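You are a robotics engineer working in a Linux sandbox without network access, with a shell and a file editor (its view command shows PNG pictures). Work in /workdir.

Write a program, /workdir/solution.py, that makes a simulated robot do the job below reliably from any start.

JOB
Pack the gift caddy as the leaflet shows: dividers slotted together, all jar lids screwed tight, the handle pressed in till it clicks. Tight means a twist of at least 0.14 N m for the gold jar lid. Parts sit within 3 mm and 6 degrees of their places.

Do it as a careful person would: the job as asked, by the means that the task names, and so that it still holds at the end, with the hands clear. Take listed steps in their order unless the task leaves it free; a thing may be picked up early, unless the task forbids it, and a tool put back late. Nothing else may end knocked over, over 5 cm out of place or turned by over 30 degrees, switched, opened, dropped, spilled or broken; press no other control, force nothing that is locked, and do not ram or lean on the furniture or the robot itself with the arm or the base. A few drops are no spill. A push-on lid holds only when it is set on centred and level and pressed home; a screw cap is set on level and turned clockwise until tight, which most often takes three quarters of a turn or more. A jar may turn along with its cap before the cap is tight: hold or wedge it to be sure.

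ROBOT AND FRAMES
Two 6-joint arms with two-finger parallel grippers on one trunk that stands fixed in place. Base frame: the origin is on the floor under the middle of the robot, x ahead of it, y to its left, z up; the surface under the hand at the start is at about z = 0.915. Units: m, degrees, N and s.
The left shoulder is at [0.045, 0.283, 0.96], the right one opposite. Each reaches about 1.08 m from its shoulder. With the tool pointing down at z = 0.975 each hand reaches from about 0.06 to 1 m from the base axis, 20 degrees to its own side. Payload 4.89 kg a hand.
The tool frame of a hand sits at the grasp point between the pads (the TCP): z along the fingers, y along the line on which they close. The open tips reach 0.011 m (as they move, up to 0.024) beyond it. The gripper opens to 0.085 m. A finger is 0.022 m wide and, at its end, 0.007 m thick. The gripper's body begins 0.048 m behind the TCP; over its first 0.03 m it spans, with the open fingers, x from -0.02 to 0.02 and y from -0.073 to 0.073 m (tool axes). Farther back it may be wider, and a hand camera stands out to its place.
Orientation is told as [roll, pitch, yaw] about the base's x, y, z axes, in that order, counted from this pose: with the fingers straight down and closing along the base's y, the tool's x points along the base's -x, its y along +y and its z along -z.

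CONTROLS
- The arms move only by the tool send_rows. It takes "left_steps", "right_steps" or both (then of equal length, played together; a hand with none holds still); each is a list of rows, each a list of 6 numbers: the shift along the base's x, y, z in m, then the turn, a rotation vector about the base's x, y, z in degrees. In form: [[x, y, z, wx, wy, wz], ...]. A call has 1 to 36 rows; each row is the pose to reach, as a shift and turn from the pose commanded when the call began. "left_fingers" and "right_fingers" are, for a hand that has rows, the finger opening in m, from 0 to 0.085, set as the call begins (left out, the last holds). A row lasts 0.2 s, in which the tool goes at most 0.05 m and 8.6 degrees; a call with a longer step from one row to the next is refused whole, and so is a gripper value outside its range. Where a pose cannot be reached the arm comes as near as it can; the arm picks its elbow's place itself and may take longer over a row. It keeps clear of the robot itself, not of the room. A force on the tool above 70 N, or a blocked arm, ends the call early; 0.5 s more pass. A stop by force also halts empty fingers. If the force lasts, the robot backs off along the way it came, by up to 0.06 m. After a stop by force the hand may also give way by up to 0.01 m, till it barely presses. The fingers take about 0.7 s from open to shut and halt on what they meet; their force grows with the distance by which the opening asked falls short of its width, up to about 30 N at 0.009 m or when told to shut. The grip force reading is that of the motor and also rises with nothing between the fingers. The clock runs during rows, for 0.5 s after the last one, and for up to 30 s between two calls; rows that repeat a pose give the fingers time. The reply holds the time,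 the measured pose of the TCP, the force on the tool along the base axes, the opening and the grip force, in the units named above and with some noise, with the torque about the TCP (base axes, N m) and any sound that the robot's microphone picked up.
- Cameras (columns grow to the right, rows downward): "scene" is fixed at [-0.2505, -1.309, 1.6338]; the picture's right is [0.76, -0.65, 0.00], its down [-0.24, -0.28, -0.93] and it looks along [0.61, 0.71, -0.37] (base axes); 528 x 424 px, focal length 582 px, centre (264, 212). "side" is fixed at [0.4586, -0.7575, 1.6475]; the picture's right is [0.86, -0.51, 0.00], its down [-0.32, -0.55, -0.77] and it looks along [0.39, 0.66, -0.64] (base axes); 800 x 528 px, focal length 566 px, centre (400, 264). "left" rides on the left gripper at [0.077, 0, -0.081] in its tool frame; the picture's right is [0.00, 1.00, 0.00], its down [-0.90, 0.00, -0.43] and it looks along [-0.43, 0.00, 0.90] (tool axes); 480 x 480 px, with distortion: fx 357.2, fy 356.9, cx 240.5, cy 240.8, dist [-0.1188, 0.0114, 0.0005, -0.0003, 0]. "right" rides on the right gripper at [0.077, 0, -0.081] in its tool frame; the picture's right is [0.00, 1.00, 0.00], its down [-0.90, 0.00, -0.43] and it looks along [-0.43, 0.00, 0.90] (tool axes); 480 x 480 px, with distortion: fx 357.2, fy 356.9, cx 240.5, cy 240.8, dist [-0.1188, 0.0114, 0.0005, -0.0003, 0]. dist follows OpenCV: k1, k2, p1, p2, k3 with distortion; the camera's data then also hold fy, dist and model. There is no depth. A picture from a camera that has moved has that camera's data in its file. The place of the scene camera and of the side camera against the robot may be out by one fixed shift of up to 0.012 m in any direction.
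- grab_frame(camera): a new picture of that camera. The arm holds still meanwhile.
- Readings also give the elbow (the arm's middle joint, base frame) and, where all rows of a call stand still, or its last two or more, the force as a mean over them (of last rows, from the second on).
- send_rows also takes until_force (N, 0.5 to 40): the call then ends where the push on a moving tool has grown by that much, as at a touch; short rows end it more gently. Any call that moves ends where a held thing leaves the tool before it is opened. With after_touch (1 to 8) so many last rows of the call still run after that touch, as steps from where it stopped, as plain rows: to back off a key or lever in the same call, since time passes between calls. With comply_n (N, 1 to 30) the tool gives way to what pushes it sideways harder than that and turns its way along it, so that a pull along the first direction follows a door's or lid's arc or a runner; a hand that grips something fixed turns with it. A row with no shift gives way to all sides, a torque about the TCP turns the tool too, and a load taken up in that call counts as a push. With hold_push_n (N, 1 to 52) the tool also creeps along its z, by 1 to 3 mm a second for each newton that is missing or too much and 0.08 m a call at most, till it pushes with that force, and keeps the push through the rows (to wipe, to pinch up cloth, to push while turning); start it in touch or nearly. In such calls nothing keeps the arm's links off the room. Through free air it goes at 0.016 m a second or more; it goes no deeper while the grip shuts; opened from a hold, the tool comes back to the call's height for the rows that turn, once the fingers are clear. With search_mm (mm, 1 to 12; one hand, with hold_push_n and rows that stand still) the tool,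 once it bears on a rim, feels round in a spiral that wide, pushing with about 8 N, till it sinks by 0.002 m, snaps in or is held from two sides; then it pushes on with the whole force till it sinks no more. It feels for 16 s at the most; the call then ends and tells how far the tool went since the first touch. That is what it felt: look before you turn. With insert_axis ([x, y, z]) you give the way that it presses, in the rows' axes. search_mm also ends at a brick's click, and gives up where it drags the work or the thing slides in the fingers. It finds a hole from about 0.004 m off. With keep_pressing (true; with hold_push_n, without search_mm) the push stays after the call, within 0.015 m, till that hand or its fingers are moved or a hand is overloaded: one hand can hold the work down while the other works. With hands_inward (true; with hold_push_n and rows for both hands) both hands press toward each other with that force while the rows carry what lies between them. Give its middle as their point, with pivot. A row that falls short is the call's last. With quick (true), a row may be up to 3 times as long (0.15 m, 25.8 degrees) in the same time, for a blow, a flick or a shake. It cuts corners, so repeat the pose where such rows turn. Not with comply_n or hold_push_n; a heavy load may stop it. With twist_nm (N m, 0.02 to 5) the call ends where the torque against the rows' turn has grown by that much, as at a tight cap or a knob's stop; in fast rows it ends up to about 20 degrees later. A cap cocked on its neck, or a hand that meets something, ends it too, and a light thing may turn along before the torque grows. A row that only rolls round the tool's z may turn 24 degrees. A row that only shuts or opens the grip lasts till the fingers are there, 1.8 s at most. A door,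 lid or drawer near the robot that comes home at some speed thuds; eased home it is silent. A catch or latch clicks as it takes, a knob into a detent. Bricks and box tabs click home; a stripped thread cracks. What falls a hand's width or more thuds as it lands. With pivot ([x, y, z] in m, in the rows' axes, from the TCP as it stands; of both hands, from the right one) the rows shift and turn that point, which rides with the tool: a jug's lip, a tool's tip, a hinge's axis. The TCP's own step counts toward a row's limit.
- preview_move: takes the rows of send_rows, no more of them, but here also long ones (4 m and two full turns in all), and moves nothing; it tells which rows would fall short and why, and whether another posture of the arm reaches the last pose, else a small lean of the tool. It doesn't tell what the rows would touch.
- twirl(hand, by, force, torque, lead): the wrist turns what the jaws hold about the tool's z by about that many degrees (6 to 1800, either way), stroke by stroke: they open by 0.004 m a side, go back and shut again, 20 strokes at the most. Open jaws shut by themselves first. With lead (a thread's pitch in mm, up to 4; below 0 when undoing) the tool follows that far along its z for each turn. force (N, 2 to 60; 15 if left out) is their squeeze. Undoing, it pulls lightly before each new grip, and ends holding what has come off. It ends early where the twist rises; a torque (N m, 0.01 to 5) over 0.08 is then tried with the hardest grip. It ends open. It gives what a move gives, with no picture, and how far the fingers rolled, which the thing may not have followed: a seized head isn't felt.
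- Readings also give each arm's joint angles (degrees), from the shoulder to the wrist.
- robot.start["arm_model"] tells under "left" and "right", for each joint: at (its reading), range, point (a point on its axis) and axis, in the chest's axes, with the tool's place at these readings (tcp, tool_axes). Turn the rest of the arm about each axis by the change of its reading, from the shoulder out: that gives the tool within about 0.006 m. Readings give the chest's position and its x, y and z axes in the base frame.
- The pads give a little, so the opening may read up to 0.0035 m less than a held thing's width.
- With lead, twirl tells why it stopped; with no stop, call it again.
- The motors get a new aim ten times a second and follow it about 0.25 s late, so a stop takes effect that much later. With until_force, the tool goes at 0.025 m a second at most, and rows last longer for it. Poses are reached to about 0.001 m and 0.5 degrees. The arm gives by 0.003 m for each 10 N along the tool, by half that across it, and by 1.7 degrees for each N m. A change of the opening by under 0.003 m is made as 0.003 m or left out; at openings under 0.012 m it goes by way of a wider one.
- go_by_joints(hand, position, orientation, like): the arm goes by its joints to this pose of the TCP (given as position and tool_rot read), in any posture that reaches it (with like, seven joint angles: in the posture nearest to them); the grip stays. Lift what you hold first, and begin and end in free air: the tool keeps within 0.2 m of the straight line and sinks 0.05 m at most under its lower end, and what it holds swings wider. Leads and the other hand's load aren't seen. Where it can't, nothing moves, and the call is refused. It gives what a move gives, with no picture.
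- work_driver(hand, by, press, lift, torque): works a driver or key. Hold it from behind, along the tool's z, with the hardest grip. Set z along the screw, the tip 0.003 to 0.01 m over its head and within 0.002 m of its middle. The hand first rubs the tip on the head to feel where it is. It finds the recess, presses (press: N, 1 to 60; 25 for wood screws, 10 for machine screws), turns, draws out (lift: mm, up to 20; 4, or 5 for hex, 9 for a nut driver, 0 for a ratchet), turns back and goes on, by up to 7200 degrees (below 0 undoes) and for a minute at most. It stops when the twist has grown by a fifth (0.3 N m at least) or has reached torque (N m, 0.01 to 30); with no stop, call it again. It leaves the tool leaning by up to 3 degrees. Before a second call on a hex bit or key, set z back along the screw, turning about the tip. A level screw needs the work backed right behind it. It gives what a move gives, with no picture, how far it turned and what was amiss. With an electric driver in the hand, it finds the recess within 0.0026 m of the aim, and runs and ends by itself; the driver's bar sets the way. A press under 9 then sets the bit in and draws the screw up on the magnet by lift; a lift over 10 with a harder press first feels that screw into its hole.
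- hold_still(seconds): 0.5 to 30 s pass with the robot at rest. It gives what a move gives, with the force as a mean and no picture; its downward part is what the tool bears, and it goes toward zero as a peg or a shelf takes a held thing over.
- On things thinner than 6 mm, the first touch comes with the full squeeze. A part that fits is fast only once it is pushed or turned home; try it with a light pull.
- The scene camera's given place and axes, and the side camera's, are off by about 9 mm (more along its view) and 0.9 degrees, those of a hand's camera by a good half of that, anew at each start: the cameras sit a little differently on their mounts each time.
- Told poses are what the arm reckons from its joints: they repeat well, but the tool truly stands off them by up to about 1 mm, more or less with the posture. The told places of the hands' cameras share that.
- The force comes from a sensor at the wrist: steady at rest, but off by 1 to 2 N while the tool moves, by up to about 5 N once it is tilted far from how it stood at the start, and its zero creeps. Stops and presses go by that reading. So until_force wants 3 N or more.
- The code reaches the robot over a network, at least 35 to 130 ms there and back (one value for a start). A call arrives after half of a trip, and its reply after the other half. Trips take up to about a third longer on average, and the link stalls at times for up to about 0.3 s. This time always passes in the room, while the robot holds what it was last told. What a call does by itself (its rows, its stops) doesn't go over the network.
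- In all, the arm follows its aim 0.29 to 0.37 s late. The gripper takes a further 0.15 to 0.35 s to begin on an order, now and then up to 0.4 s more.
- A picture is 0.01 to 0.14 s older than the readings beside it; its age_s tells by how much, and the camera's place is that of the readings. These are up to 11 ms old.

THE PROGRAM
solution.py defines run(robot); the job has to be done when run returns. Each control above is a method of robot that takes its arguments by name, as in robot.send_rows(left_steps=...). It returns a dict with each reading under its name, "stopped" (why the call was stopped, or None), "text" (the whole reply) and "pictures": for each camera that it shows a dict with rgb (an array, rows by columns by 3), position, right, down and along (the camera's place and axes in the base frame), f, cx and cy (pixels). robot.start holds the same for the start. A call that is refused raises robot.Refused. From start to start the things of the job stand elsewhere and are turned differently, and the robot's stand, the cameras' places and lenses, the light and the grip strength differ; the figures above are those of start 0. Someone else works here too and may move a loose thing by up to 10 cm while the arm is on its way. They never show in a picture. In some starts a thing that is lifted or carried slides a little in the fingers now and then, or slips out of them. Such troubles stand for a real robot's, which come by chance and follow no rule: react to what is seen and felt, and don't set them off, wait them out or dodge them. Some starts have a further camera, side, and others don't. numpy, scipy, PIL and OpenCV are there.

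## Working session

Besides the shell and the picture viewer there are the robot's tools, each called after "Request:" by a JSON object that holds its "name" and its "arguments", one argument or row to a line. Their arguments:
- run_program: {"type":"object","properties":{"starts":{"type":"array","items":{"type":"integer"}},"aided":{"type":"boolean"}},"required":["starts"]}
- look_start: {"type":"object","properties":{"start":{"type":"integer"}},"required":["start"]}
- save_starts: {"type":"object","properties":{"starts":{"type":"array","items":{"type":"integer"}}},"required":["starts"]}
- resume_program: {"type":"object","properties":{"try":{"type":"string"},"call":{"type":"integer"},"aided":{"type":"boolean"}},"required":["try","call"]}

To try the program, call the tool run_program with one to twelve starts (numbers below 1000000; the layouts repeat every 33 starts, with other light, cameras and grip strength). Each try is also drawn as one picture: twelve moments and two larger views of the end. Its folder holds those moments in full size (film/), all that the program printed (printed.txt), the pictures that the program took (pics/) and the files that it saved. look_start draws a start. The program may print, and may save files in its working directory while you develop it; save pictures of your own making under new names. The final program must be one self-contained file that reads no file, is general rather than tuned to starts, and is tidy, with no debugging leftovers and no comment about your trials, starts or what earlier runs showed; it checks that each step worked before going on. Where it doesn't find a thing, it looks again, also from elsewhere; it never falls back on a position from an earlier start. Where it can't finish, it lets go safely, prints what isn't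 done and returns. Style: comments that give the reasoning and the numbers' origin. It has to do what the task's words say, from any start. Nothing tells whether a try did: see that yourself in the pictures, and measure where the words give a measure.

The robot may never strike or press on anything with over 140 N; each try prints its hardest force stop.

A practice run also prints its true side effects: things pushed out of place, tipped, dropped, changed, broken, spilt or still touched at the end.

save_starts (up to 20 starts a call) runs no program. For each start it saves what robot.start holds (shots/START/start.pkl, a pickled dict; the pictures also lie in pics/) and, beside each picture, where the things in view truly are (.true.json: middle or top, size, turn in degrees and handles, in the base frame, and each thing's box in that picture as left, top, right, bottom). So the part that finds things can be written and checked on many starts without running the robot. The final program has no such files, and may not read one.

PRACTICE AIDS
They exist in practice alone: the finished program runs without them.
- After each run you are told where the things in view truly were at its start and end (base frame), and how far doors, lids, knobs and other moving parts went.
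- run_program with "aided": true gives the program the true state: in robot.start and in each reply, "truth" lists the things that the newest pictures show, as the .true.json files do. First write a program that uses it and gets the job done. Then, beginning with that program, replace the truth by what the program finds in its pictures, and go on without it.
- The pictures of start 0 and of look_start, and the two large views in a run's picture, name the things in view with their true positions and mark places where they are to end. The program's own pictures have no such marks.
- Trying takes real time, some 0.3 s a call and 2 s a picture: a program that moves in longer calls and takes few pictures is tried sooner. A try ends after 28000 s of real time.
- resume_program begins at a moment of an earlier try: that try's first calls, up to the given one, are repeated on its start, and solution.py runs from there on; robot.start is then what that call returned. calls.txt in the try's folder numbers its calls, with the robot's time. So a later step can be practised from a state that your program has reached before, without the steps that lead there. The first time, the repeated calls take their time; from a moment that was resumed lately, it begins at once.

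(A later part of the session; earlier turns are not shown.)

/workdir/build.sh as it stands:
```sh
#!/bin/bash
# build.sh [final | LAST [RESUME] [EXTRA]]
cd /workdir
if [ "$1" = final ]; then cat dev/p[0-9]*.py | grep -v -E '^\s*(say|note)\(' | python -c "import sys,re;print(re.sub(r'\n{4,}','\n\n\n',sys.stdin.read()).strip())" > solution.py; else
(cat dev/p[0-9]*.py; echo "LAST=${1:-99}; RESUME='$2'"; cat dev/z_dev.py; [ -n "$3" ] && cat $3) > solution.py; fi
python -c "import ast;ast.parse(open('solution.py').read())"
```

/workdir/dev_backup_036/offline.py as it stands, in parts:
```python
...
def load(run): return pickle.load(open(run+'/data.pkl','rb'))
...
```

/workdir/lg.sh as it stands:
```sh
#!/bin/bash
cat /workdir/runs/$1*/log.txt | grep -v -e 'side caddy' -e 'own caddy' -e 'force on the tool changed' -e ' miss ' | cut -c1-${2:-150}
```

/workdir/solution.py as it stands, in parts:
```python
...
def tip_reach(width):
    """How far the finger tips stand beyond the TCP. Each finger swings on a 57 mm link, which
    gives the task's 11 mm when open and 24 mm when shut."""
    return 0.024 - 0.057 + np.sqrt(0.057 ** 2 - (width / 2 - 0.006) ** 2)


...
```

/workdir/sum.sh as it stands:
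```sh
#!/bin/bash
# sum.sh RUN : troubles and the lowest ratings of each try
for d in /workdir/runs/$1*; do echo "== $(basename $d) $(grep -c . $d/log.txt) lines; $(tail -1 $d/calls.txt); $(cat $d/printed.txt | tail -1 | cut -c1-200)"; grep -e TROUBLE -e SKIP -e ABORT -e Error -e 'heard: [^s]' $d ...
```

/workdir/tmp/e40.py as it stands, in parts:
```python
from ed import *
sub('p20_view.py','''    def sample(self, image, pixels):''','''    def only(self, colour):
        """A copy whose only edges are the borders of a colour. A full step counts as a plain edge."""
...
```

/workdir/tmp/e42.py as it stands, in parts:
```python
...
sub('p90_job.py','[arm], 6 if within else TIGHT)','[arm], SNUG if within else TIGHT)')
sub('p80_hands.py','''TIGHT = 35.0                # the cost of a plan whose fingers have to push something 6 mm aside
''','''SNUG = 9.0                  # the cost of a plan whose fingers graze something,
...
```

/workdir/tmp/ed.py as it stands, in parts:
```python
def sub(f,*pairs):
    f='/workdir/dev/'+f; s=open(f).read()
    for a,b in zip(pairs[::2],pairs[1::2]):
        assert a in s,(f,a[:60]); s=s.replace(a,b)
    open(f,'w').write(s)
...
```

```bash
cd /workdir; cp -r dev dev_backup_040; ./sum.sh 040; for d in runs/040*; do echo $(basename $d) snaps $(grep -c 'heard: snap' $d/log.txt) slides $(awk '/seat error/{getline n; if (n ~ / plan /) c++} END{print c+0}' $d/log.txt) poor $(grep -c ' poor ' $d/log.txt); done; ls runs/040_start162/film | tail -4
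python - <<'EOF'
import cv2,glob,numpy as np,pickle
ims=[]
for d in sorted(glob.glob('/workdir/runs/040*')):
    f=sorted(glob.glob(d+'/v*.pkl'))[-1]; v=pickle.load(open(f,'rb'))
    im=cv2.resize(np.ascontiguousarray(v['shot']['rgb'][::-1,::-1,::-1]),(330,330)); cv2.putText(im,d[-3:],(5,15),0,.5,(0,255,255),1); ims.append(im)
cv2.imwrite('/workdir/tmp/a.png',np.vstack([np.hstack(ims[i:i+4]) for i in range(0,12,4)]))
EOF
```

```text
== 040_start162 420 lines; 649 1493.7 s send_rows; The caddy is packed.
#138 TROUBLE Trouble('the short divider 3 slipped out of the hand') t 317.5000
== 040_start163 418 lines; 651 1551.2 s send_rows; The caddy is packed.
#247 TROUBLE Trouble('the strawberry jar could not be gripped') t 581.2000
== 040_start164 417 lines; 648 1512.2 s send_rows; The caddy is packed.
#69 TROUBLE Trouble('the way to the long divider is blocked') t 152.1000
#308 TROUBLE Trouble('the blueberry jar could not be gripped') t 719.1000
== 040_start165 419 lines; 645 1452.1 s send_rows; The caddy is packed.
#266 TROUBLE Trouble('the apricot jar could not be gripped') t 599.0000
== 040_start166 418 lines; 641 1494.0 s send_rows; The caddy is packed.
== 040_start167 437 lines; 687 1566.0 s send_rows; The caddy is packed.
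#140 TROUBLE Trouble('the short divider 3 slipped out of the hand') t 322.6000
#164 TROUBLE Trouble('the short divider 3 slipped out of the hand') t 380.1000
#268 TROUBLE Trouble('the maple syrup slipped out of the hand') t 609.5000
== 040_start168 393 lines; 593 1360.6 s send_rows; The caddy is packed.
== 040_start169 431 lines; 702 1579.5 s send_rows; The caddy is packed.
#93 TROUBLE Trouble('the way to the long divider is blocked') t 182.9000
#363 TROUBLE Trouble('the mint jar could not be gripped') t 810.7000
== 040_start170 436 lines; 688 1596.5 s send_rows; The caddy is packed.
#72 TROUBLE Trouble('the long divider slipped out of the hand') t 158.8000
== 040_start171 425 lines; 667 1573.9 s send_rows; The caddy is packed.
#318 TROUBLE Trouble('the mint jar could not be gripped') t 747.3000
== 040_start172 465 lines; 770 1794.9 s send_rows; The caddy is packed.
#95 TROUBLE Trouble('the way to the long divider is blocked') t 192.7000
#164 TROUBLE Trouble('the short divider 2 slipped out of the hand') t 371.8000
#255 TROUBLE Trouble('the tea tin slipped out of the hand') t 583.1000
#330 TROUBLE Trouble('the honey slipped out of the hand') t 761.9000
== 040_start173 423 lines; 654 1498.4 s send_rows; The caddy is packed.
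#519 TROUBLE Trouble('the lid 4 slipped out of the hand') t 1177.0000
040_start162 snaps 1 slides 5 poor 0
040_start163 snaps 1 slides 3 poor 0
040_start164 snaps 1 slides 3 poor 0
040_start165 snaps 1 slides 3 poor 0
040_start166 snaps 1 slides 6 poor 0
040_start167 snaps 1 slides 4 poor 0
040_start168 snaps 1 slides 2 poor 0
040_start169 snaps 1 slides 5 poor 0
040_start170 snaps 1 slides 8 poor 0
040_start171 snaps 1 slides 6 poor 0
040_start172 snaps 1 slides 6 poor 1
040_start173 snaps 1 slides 4 poor 0
08_961s.png
09_1127s.png
10_1316s.png
11_1494s.png
```

View /workdir/tmp/a.png

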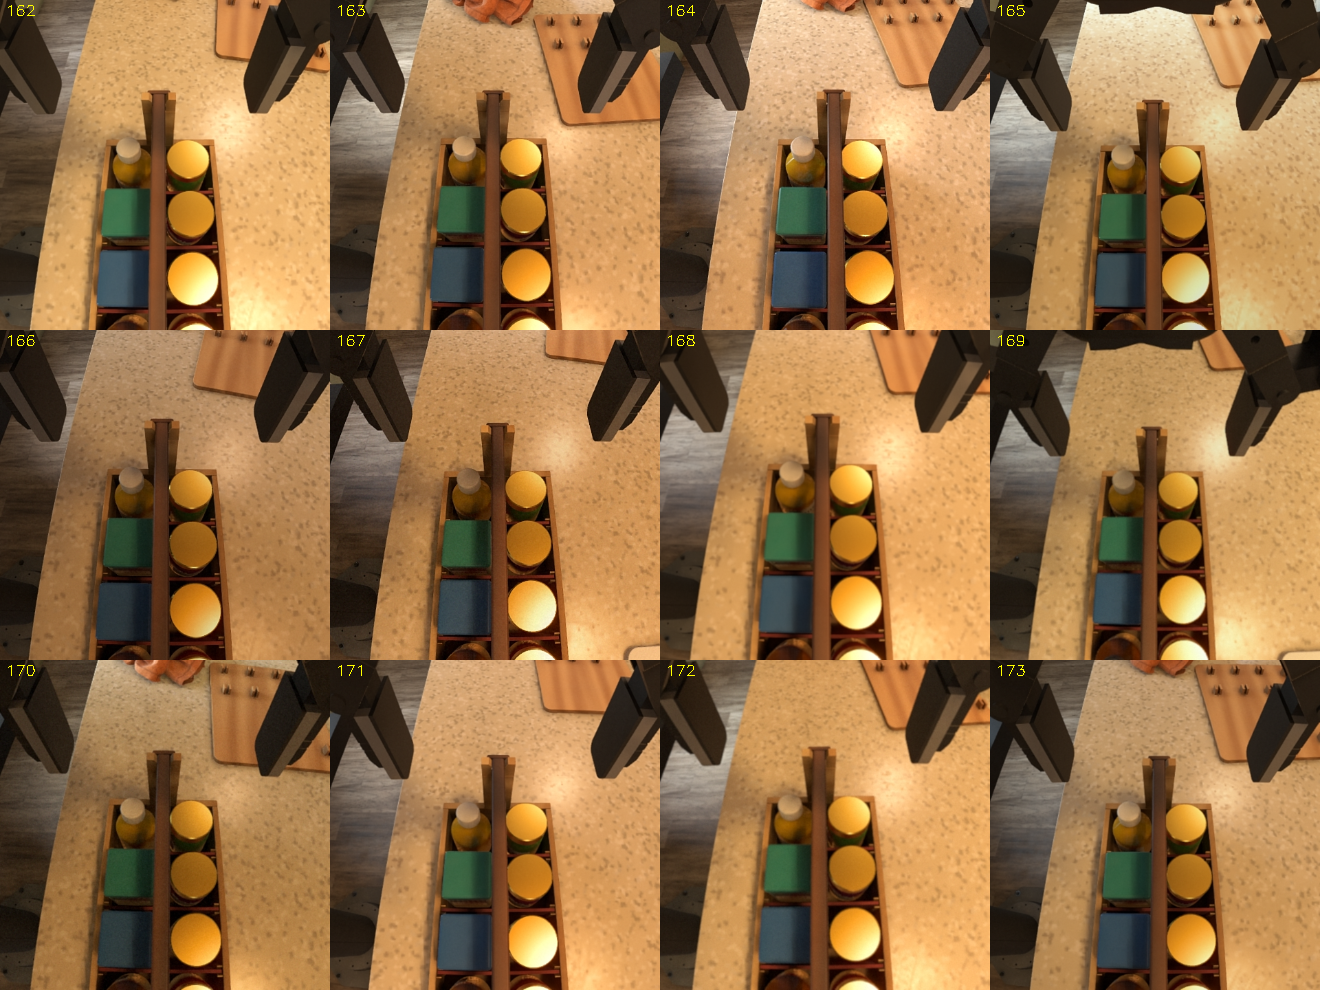

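```bash
cd /workdir; for s in 163 164 165 169 171; do echo == $s; ./lg.sh 040_start$s 140 | grep -B4 -A9 'could not be gripped' | grep -v rivals; done; grep -h TROUBLE runs/0{26,31,33,38}_*/log.txt | grep -c 'jar could not'
```

```text
== 163
#240 ==== step 13 t 565.1000 cpu 39
#240 plan strawberry jar 0.0000 right [-10.   0.  -0.   0.] [30.  0. -0.  0.] 0
#242 hover strawberry jar r=0.49 [ 0.8534 -0.4286  0.9241] -1.3 t0.1 
#246 grip strawberry jar 0.0272 t 579.6000
#247 TROUBLE Trouble('the strawberry jar could not be gripped') t 581.2000
#255  caddy r=0.73 [0.5856 0.03   0.9151] 89.8 t0.0 
#261  strawberry jar r=0.50 [ 0.9031 -0.4472  0.924 ] 12.4 t0.0 
#261 plan strawberry jar 3.8700 right [-8.  0. -0.  0.] [30.  0. -0.  0.] 0
#263 hover strawberry jar r=0.50 [ 0.9033 -0.4473  0.9241] 13.1 t0.0 
#267 grip strawberry jar 0.0392 t 631.8000
#272 held strawberry jar r=0.53 [ 0.6 -1.8  0.3]
#272 held strawberry jar r=0.53 [ 0.6163 -0.0606  0.9788] 49.8 t0.1 
== 164
#301 ==== step 15 t 703.1000 cpu 53
#301 plan blueberry jar 0.0000 right [-10.   0.  -0.   0.] [30. -0.  0.  0.] 0
#303 hover blueberry jar r=0.53 [ 0.8337 -0.4873  0.9243] -0.5 t0.0 
#307 grip blueberry jar 0.0271 t 717.4000
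#308 TROUBLE Trouble('the blueberry jar could not be gripped') t 719.1000
#316  caddy r=0.68 [0.5847 0.0292 0.915 ] 89.8 t0.0 
#322  blueberry jar r=0.56 [ 0.8895 -0.4569  0.924 ] -0.0 t0.0 
#322 plan blueberry jar 2.4000 right [-10.  -0.   0.   0.] [30. -0. -0.  0.] 0
#324 hover blueberry jar r=0.51 [ 0.8898 -0.4566  0.924 ] 0.7 t0.0 
#328 grip blueberry jar 0.0396 t 769.0000
#333 held blueberry jar r=0.48 [ 0.4 -0.4  0.1]
#333 held blueberry jar r=0.48 [0.6159 0.0589 0.9788] 40.0 t0.1 
== 165
#259 ==== step 14 t 583.8000 cpu 38
#259 plan apricot jar 0.0000 right [10.  0.  0. -0.] [30. -0.  0.  0.] 0
#261 hover apricot jar r=0.46 [ 0.8406 -0.2056  0.9243] -0.6 t0.0 
#265 grip apricot jar 0.0280 t 597.3000
#266 TROUBLE Trouble('the apricot jar could not be gripped') t 599.0000
#274  caddy r=0.65 [0.5877 0.0312 0.9149] 90.1 t0.0 
#281  apricot jar r=0.50 [ 0.8957 -0.198   0.924 ] -0.0 t0.0 
#281 plan apricot jar 5.3500 right [-80.  16.   3.  -0.] [30. -8. 14.  0.] 0
#283 hover apricot jar r=0.45 [ 0.8961 -0.1978  0.924 ] -0.0 t0.0 
#287 grip apricot jar 0.0395 t 650.0000
#292 held apricot jar r=0.29 [ 0.6 -0.8 -0.1]
#292 held apricot jar r=0.29 [0.6188 0.0013 0.9789] 109.9 t0.2 
== 169
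#356 ==== step 16 t 795.3000 cpu 58
#356 plan mint jar 0.3300 right [10.  0.  0. -0.] [-40.   0.  -0.   0.] 0
#358 hover mint jar r=0.39 [ 0.8452 -0.1805  0.9238] 0.4 t0.1 
#362 grip mint jar 0.0279 t 809.0000
#363 TROUBLE Trouble('the mint jar could not be gripped') t 810.7000
#371  caddy r=0.68 [0.586  0.0311 0.915 ] 89.7 t0.0 
#378  mint jar r=0.36 [ 0.8324 -0.2747  0.924 ] -102.1 t0.0 
#378 plan mint jar 0.6500 right [-2.  0.  0. -0.] [-40.  -0.  -0.   0.] 0
#380 hover mint jar r=0.39 [ 0.8323 -0.2744  0.924 ] -101.4 t0.0 
#384 grip mint jar 0.0401 t 861.2000
#389 held mint jar r=0.32 [ 0.7 -3.2  0. ]
#389 held mint jar r=0.32 [0.6165 0.1227 0.9822] -140.5 t0.2 
== 171
#311 ==== step 16 t 730.8000 cpu 39
#311 plan mint jar 0.2500 right [-0.  0.  0. -0.] [-30.   0.  -0.   0.] 0
#313 hover mint jar r=0.37 [ 0.83   -0.2214  0.9241] -1.3 t0.1 
#317 grip mint jar 0.0273 t 745.5000
#318 TROUBLE Trouble('the mint jar could not be gripped') t 747.3000
#326  caddy r=0.70 [0.5858 0.0317 0.9151] 90.2 t0.0 
#333  mint jar r=0.43 [ 0.9032 -0.2457  0.924 ] -0.0 t0.0 
#333 plan mint jar 2.9600 right [-90.   8.  -0.   0.] [-40.   5.   6.  -0.] 0
#336 hover mint jar r=0.38 [ 0.9028 -0.2461  0.9238] 0.4 t0.0 
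#340 grip mint jar 0.0400 t 801.7000
#345 held mint jar r=0.52 [ 0.6 -1.6 -0.3]
#345 held mint jar r=0.52 [0.6159 0.122  0.9789] 50.2 t0.2 
0
```

```bash
cd /workdir; ./build.sh final; python tmp/lint.py; diff tmp/final_034.py solution.py; grep -n -E 'open\(|pickle|say\(|note\(|truth|import os' solution.py; awk 'length>125' solution.py | wc -l; wc -l solution.py
```

```text
unused top run
150a151
>         self.asked = OPEN                     # the opening last asked for
205c206
<             args[f"{self.name}_fingers"] = float(np.clip(fingers, 0.0, OPEN))
---
>             args[f"{self.name}_fingers"] = self.asked = float(np.clip(fingers, 0.0, OPEN))
408a410,416
>     def only(self, colour):
>         """A copy whose only edges are the borders of a colour. A full step counts as a plain edge."""
>         view, (rows, columns) = copy.copy(self), np.indices(self.rgb.shape[:2])
>         shown = 5 * EDGE_STEP * self.likeness(colour, np.dstack([columns, rows]))
>         view.tones = np.dstack([shown] * 3).astype(np.float32)
>         return view
> 
986c994
<         self.enough = 0.45 if shape is LID else 0.33 if shape is HANDLE else 0.22
---
>         self.enough = 0.45 if shape is LID else 0.33 if shape in (HANDLE, CADDY) else 0.22
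1002a1011,1016
>     @property
>     def gape(self):
>         """How much wider than a hold the fingers open to come down on it. At its seat it is known
>         to 1 mm, and the next part is only 14 mm away."""
>         return 0.009 if self.packed else 0.016
> 
1039c1053,1054
<     tin = (grips(0.047, [(0, 0, 55)], every[::9], leans),
---
>     # Between packed neighbours, a tin is held so high that only the thin ends of the fingers pass them.
>     tin = (grips(0.047, [(0, 0, 55)], every[::9], leans) + grips(0.047, [(0, 0, 66.5)], every[::9], (0,), 2),
1210a1226,1235
>         def fitted(view):
>             pose, rating = self.rate_widely(part, part.pose, [view], spread, more, tries=12)
>             if part.packed and part.shape in (TIN, LID):
>                 # In a cell, the walls' edges run close beside its own and can mislead the fit. They
>                 # lack its colour, whose border gives the place wherever two fifths of it show.
>                 bordered = self.rate_widely(part, part.pose, [view.only(part.colour)], spread, more, tries=12)
>                 if bordered[1] > 0.4 ** 2:
>                     pose, rating = bordered[0], max(rating, bordered[1])
>             return pose, rating
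> 
1212c1237
<         pose, rating = self.rate_widely(part, part.pose, [view], spread, more, tries=12)
---
>         pose, rating = fitted(view)
1215,1216c1240
<             second = self.rate_widely(part, part.pose, [arm.picture()], spread, more, tries=12)
<             pose, rating = max((pose, rating), second, key=lambda f: f[1])
---
>             pose, rating = max((pose, rating), fitted(arm.picture()), key=lambda f: f[1])
1286,1287c1310,1311
<         if part.slim or part is self.caddy:
<             pose = lengthwise(part.shape, pose, views, self.covers(part, pose), 0.04)
---
>         if part.slim or part is self.caddy:     # a filled caddy looks much the same two cells further along
>             pose = lengthwise(part.shape, pose, views, self.covers(part, pose), 0.04 if part.slim else 0.13)
1301c1325,1326
<         """The best of some rival poses, with its rating. The handle is alike on top and beneath."""
---
>         """The best of the rival poses that are possible, with its rating."""
>         # The handle is alike on top and beneath.
1303c1328,1329
<         return max(found, key=lambda f: self.evidence(part, *f, views), default=(None, 0))
---
>         weights = [self.evidence(part, *f, views) for f in found]
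>         return found[np.argmax(weights)] if np.isfinite(weights).any() else (None, 0)
1309c1335
<         if part.handled and part is not self.caddy:     # it may have fallen right onto its seat
---
>         if part.handled:        # it may have fallen right onto its seat; the caddy's is where it stood
1406c1432,1433
< TIGHT = 35.0                # the cost of a plan whose fingers have to push something 6 mm aside
---
> SNUG = 9.0                  # the cost of a plan whose fingers graze something,
> TIGHT = 35.0                # and of one whose fingers have to push it 6 mm aside
1445c1472
<                 cost += self.crowding(arm, part.pose @ hold.pose, hold.width + 0.016, points, floor)
---
>                 cost += self.crowding(arm, part.pose @ hold.pose, hold.width + part.gape, points, floor)
1506c1533
<         arm.fingers(hold.width + 0.016)
---
>         arm.fingers(hold.width + part.gape)
1511c1538
<             late = tip_reach(hold.width) - tip_reach(hold.width + 0.016)        # what they stretch by in shutting
---
>             late = tip_reach(hold.width) - tip_reach(hold.width + part.gape)        # what they stretch by in shutting
1518c1545
<             arm.fingers(hold.width + 0.016)
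---
>             arm.fingers(hold.width + part.gape)
1537c1564
<         self.travel(arm, arm.within_reach(over.moved(-0.025 * at.R[:, 2] * [1, 1, 0])), hold.width + 0.016)
---
>         self.travel(arm, arm.within_reach(over.moved(-0.025 * at.R[:, 2] * [1, 1, 0])), hold.width + part.gape)
1826c1853
<             plan = slides < 4 and self.plan(part, part.holds, [goal], [arm], 6 if within else TIGHT)
---
>             plan = slides < 4 and self.plan(part, part.holds, [goal], [arm], SNUG if within else TIGHT)
1868c1895
<                 if arm.p[2] < OVER_ALL - 0.002:
---
>                 if arm.width > arm.asked + 0.0015:      # else opening would only shove what is beside them
1870c1897
<                     self.rise(arm)
---
>                 self.rise(arm)
1885c1912
<                 for part in args:
---
>                 for part in (self.caddy, *args):        # a mishap may have shoved the caddy as well
1903,1907c1930,1934
<         """The leaflet's order. Before the handle covers them, all that later parts may have nudged
<         are checked once more."""
<         *contents, handle = self.parts
<         again = [part for part in contents[:-1] if part.shape in (TIN, BOTTLE, LID)]
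<         return [self.caddy, *contents, *again, handle]
---
>         """The leaflet's order. What later parts may have nudged is checked once more while it is
>         still in plain view: the dividers before the cells are filled, the rest before the handle."""
>         dividers, contents, handle = self.parts[:4], self.parts[4:-1], self.parts[-1]
>         again = [part for part in contents[:-1] if part.shape is not JAR]
>         return [self.caddy, *dividers, *dividers[:-1], *contents, *again, handle]
0
1951 solution.py
```

```bash
cd /workdir/tmp; python - <<'EOF'
from ed import *
sub('p20_view.py','"""A copy whose only edges are the borders of a colour. A full step counts as a plain edge."""','"""A copy whose only edges are the borders of a colour, made as strong as a clear edge."""')
sub('p80_hands.py','tip_reach(hold.width + part.gape)        # what','tip_reach(hold.width + part.gape)    # what')
EOF
cd ..; ./build.sh final; python tmp/lint.py; cp solution.py tmp/final_041.py
```

```text
unused top run
```

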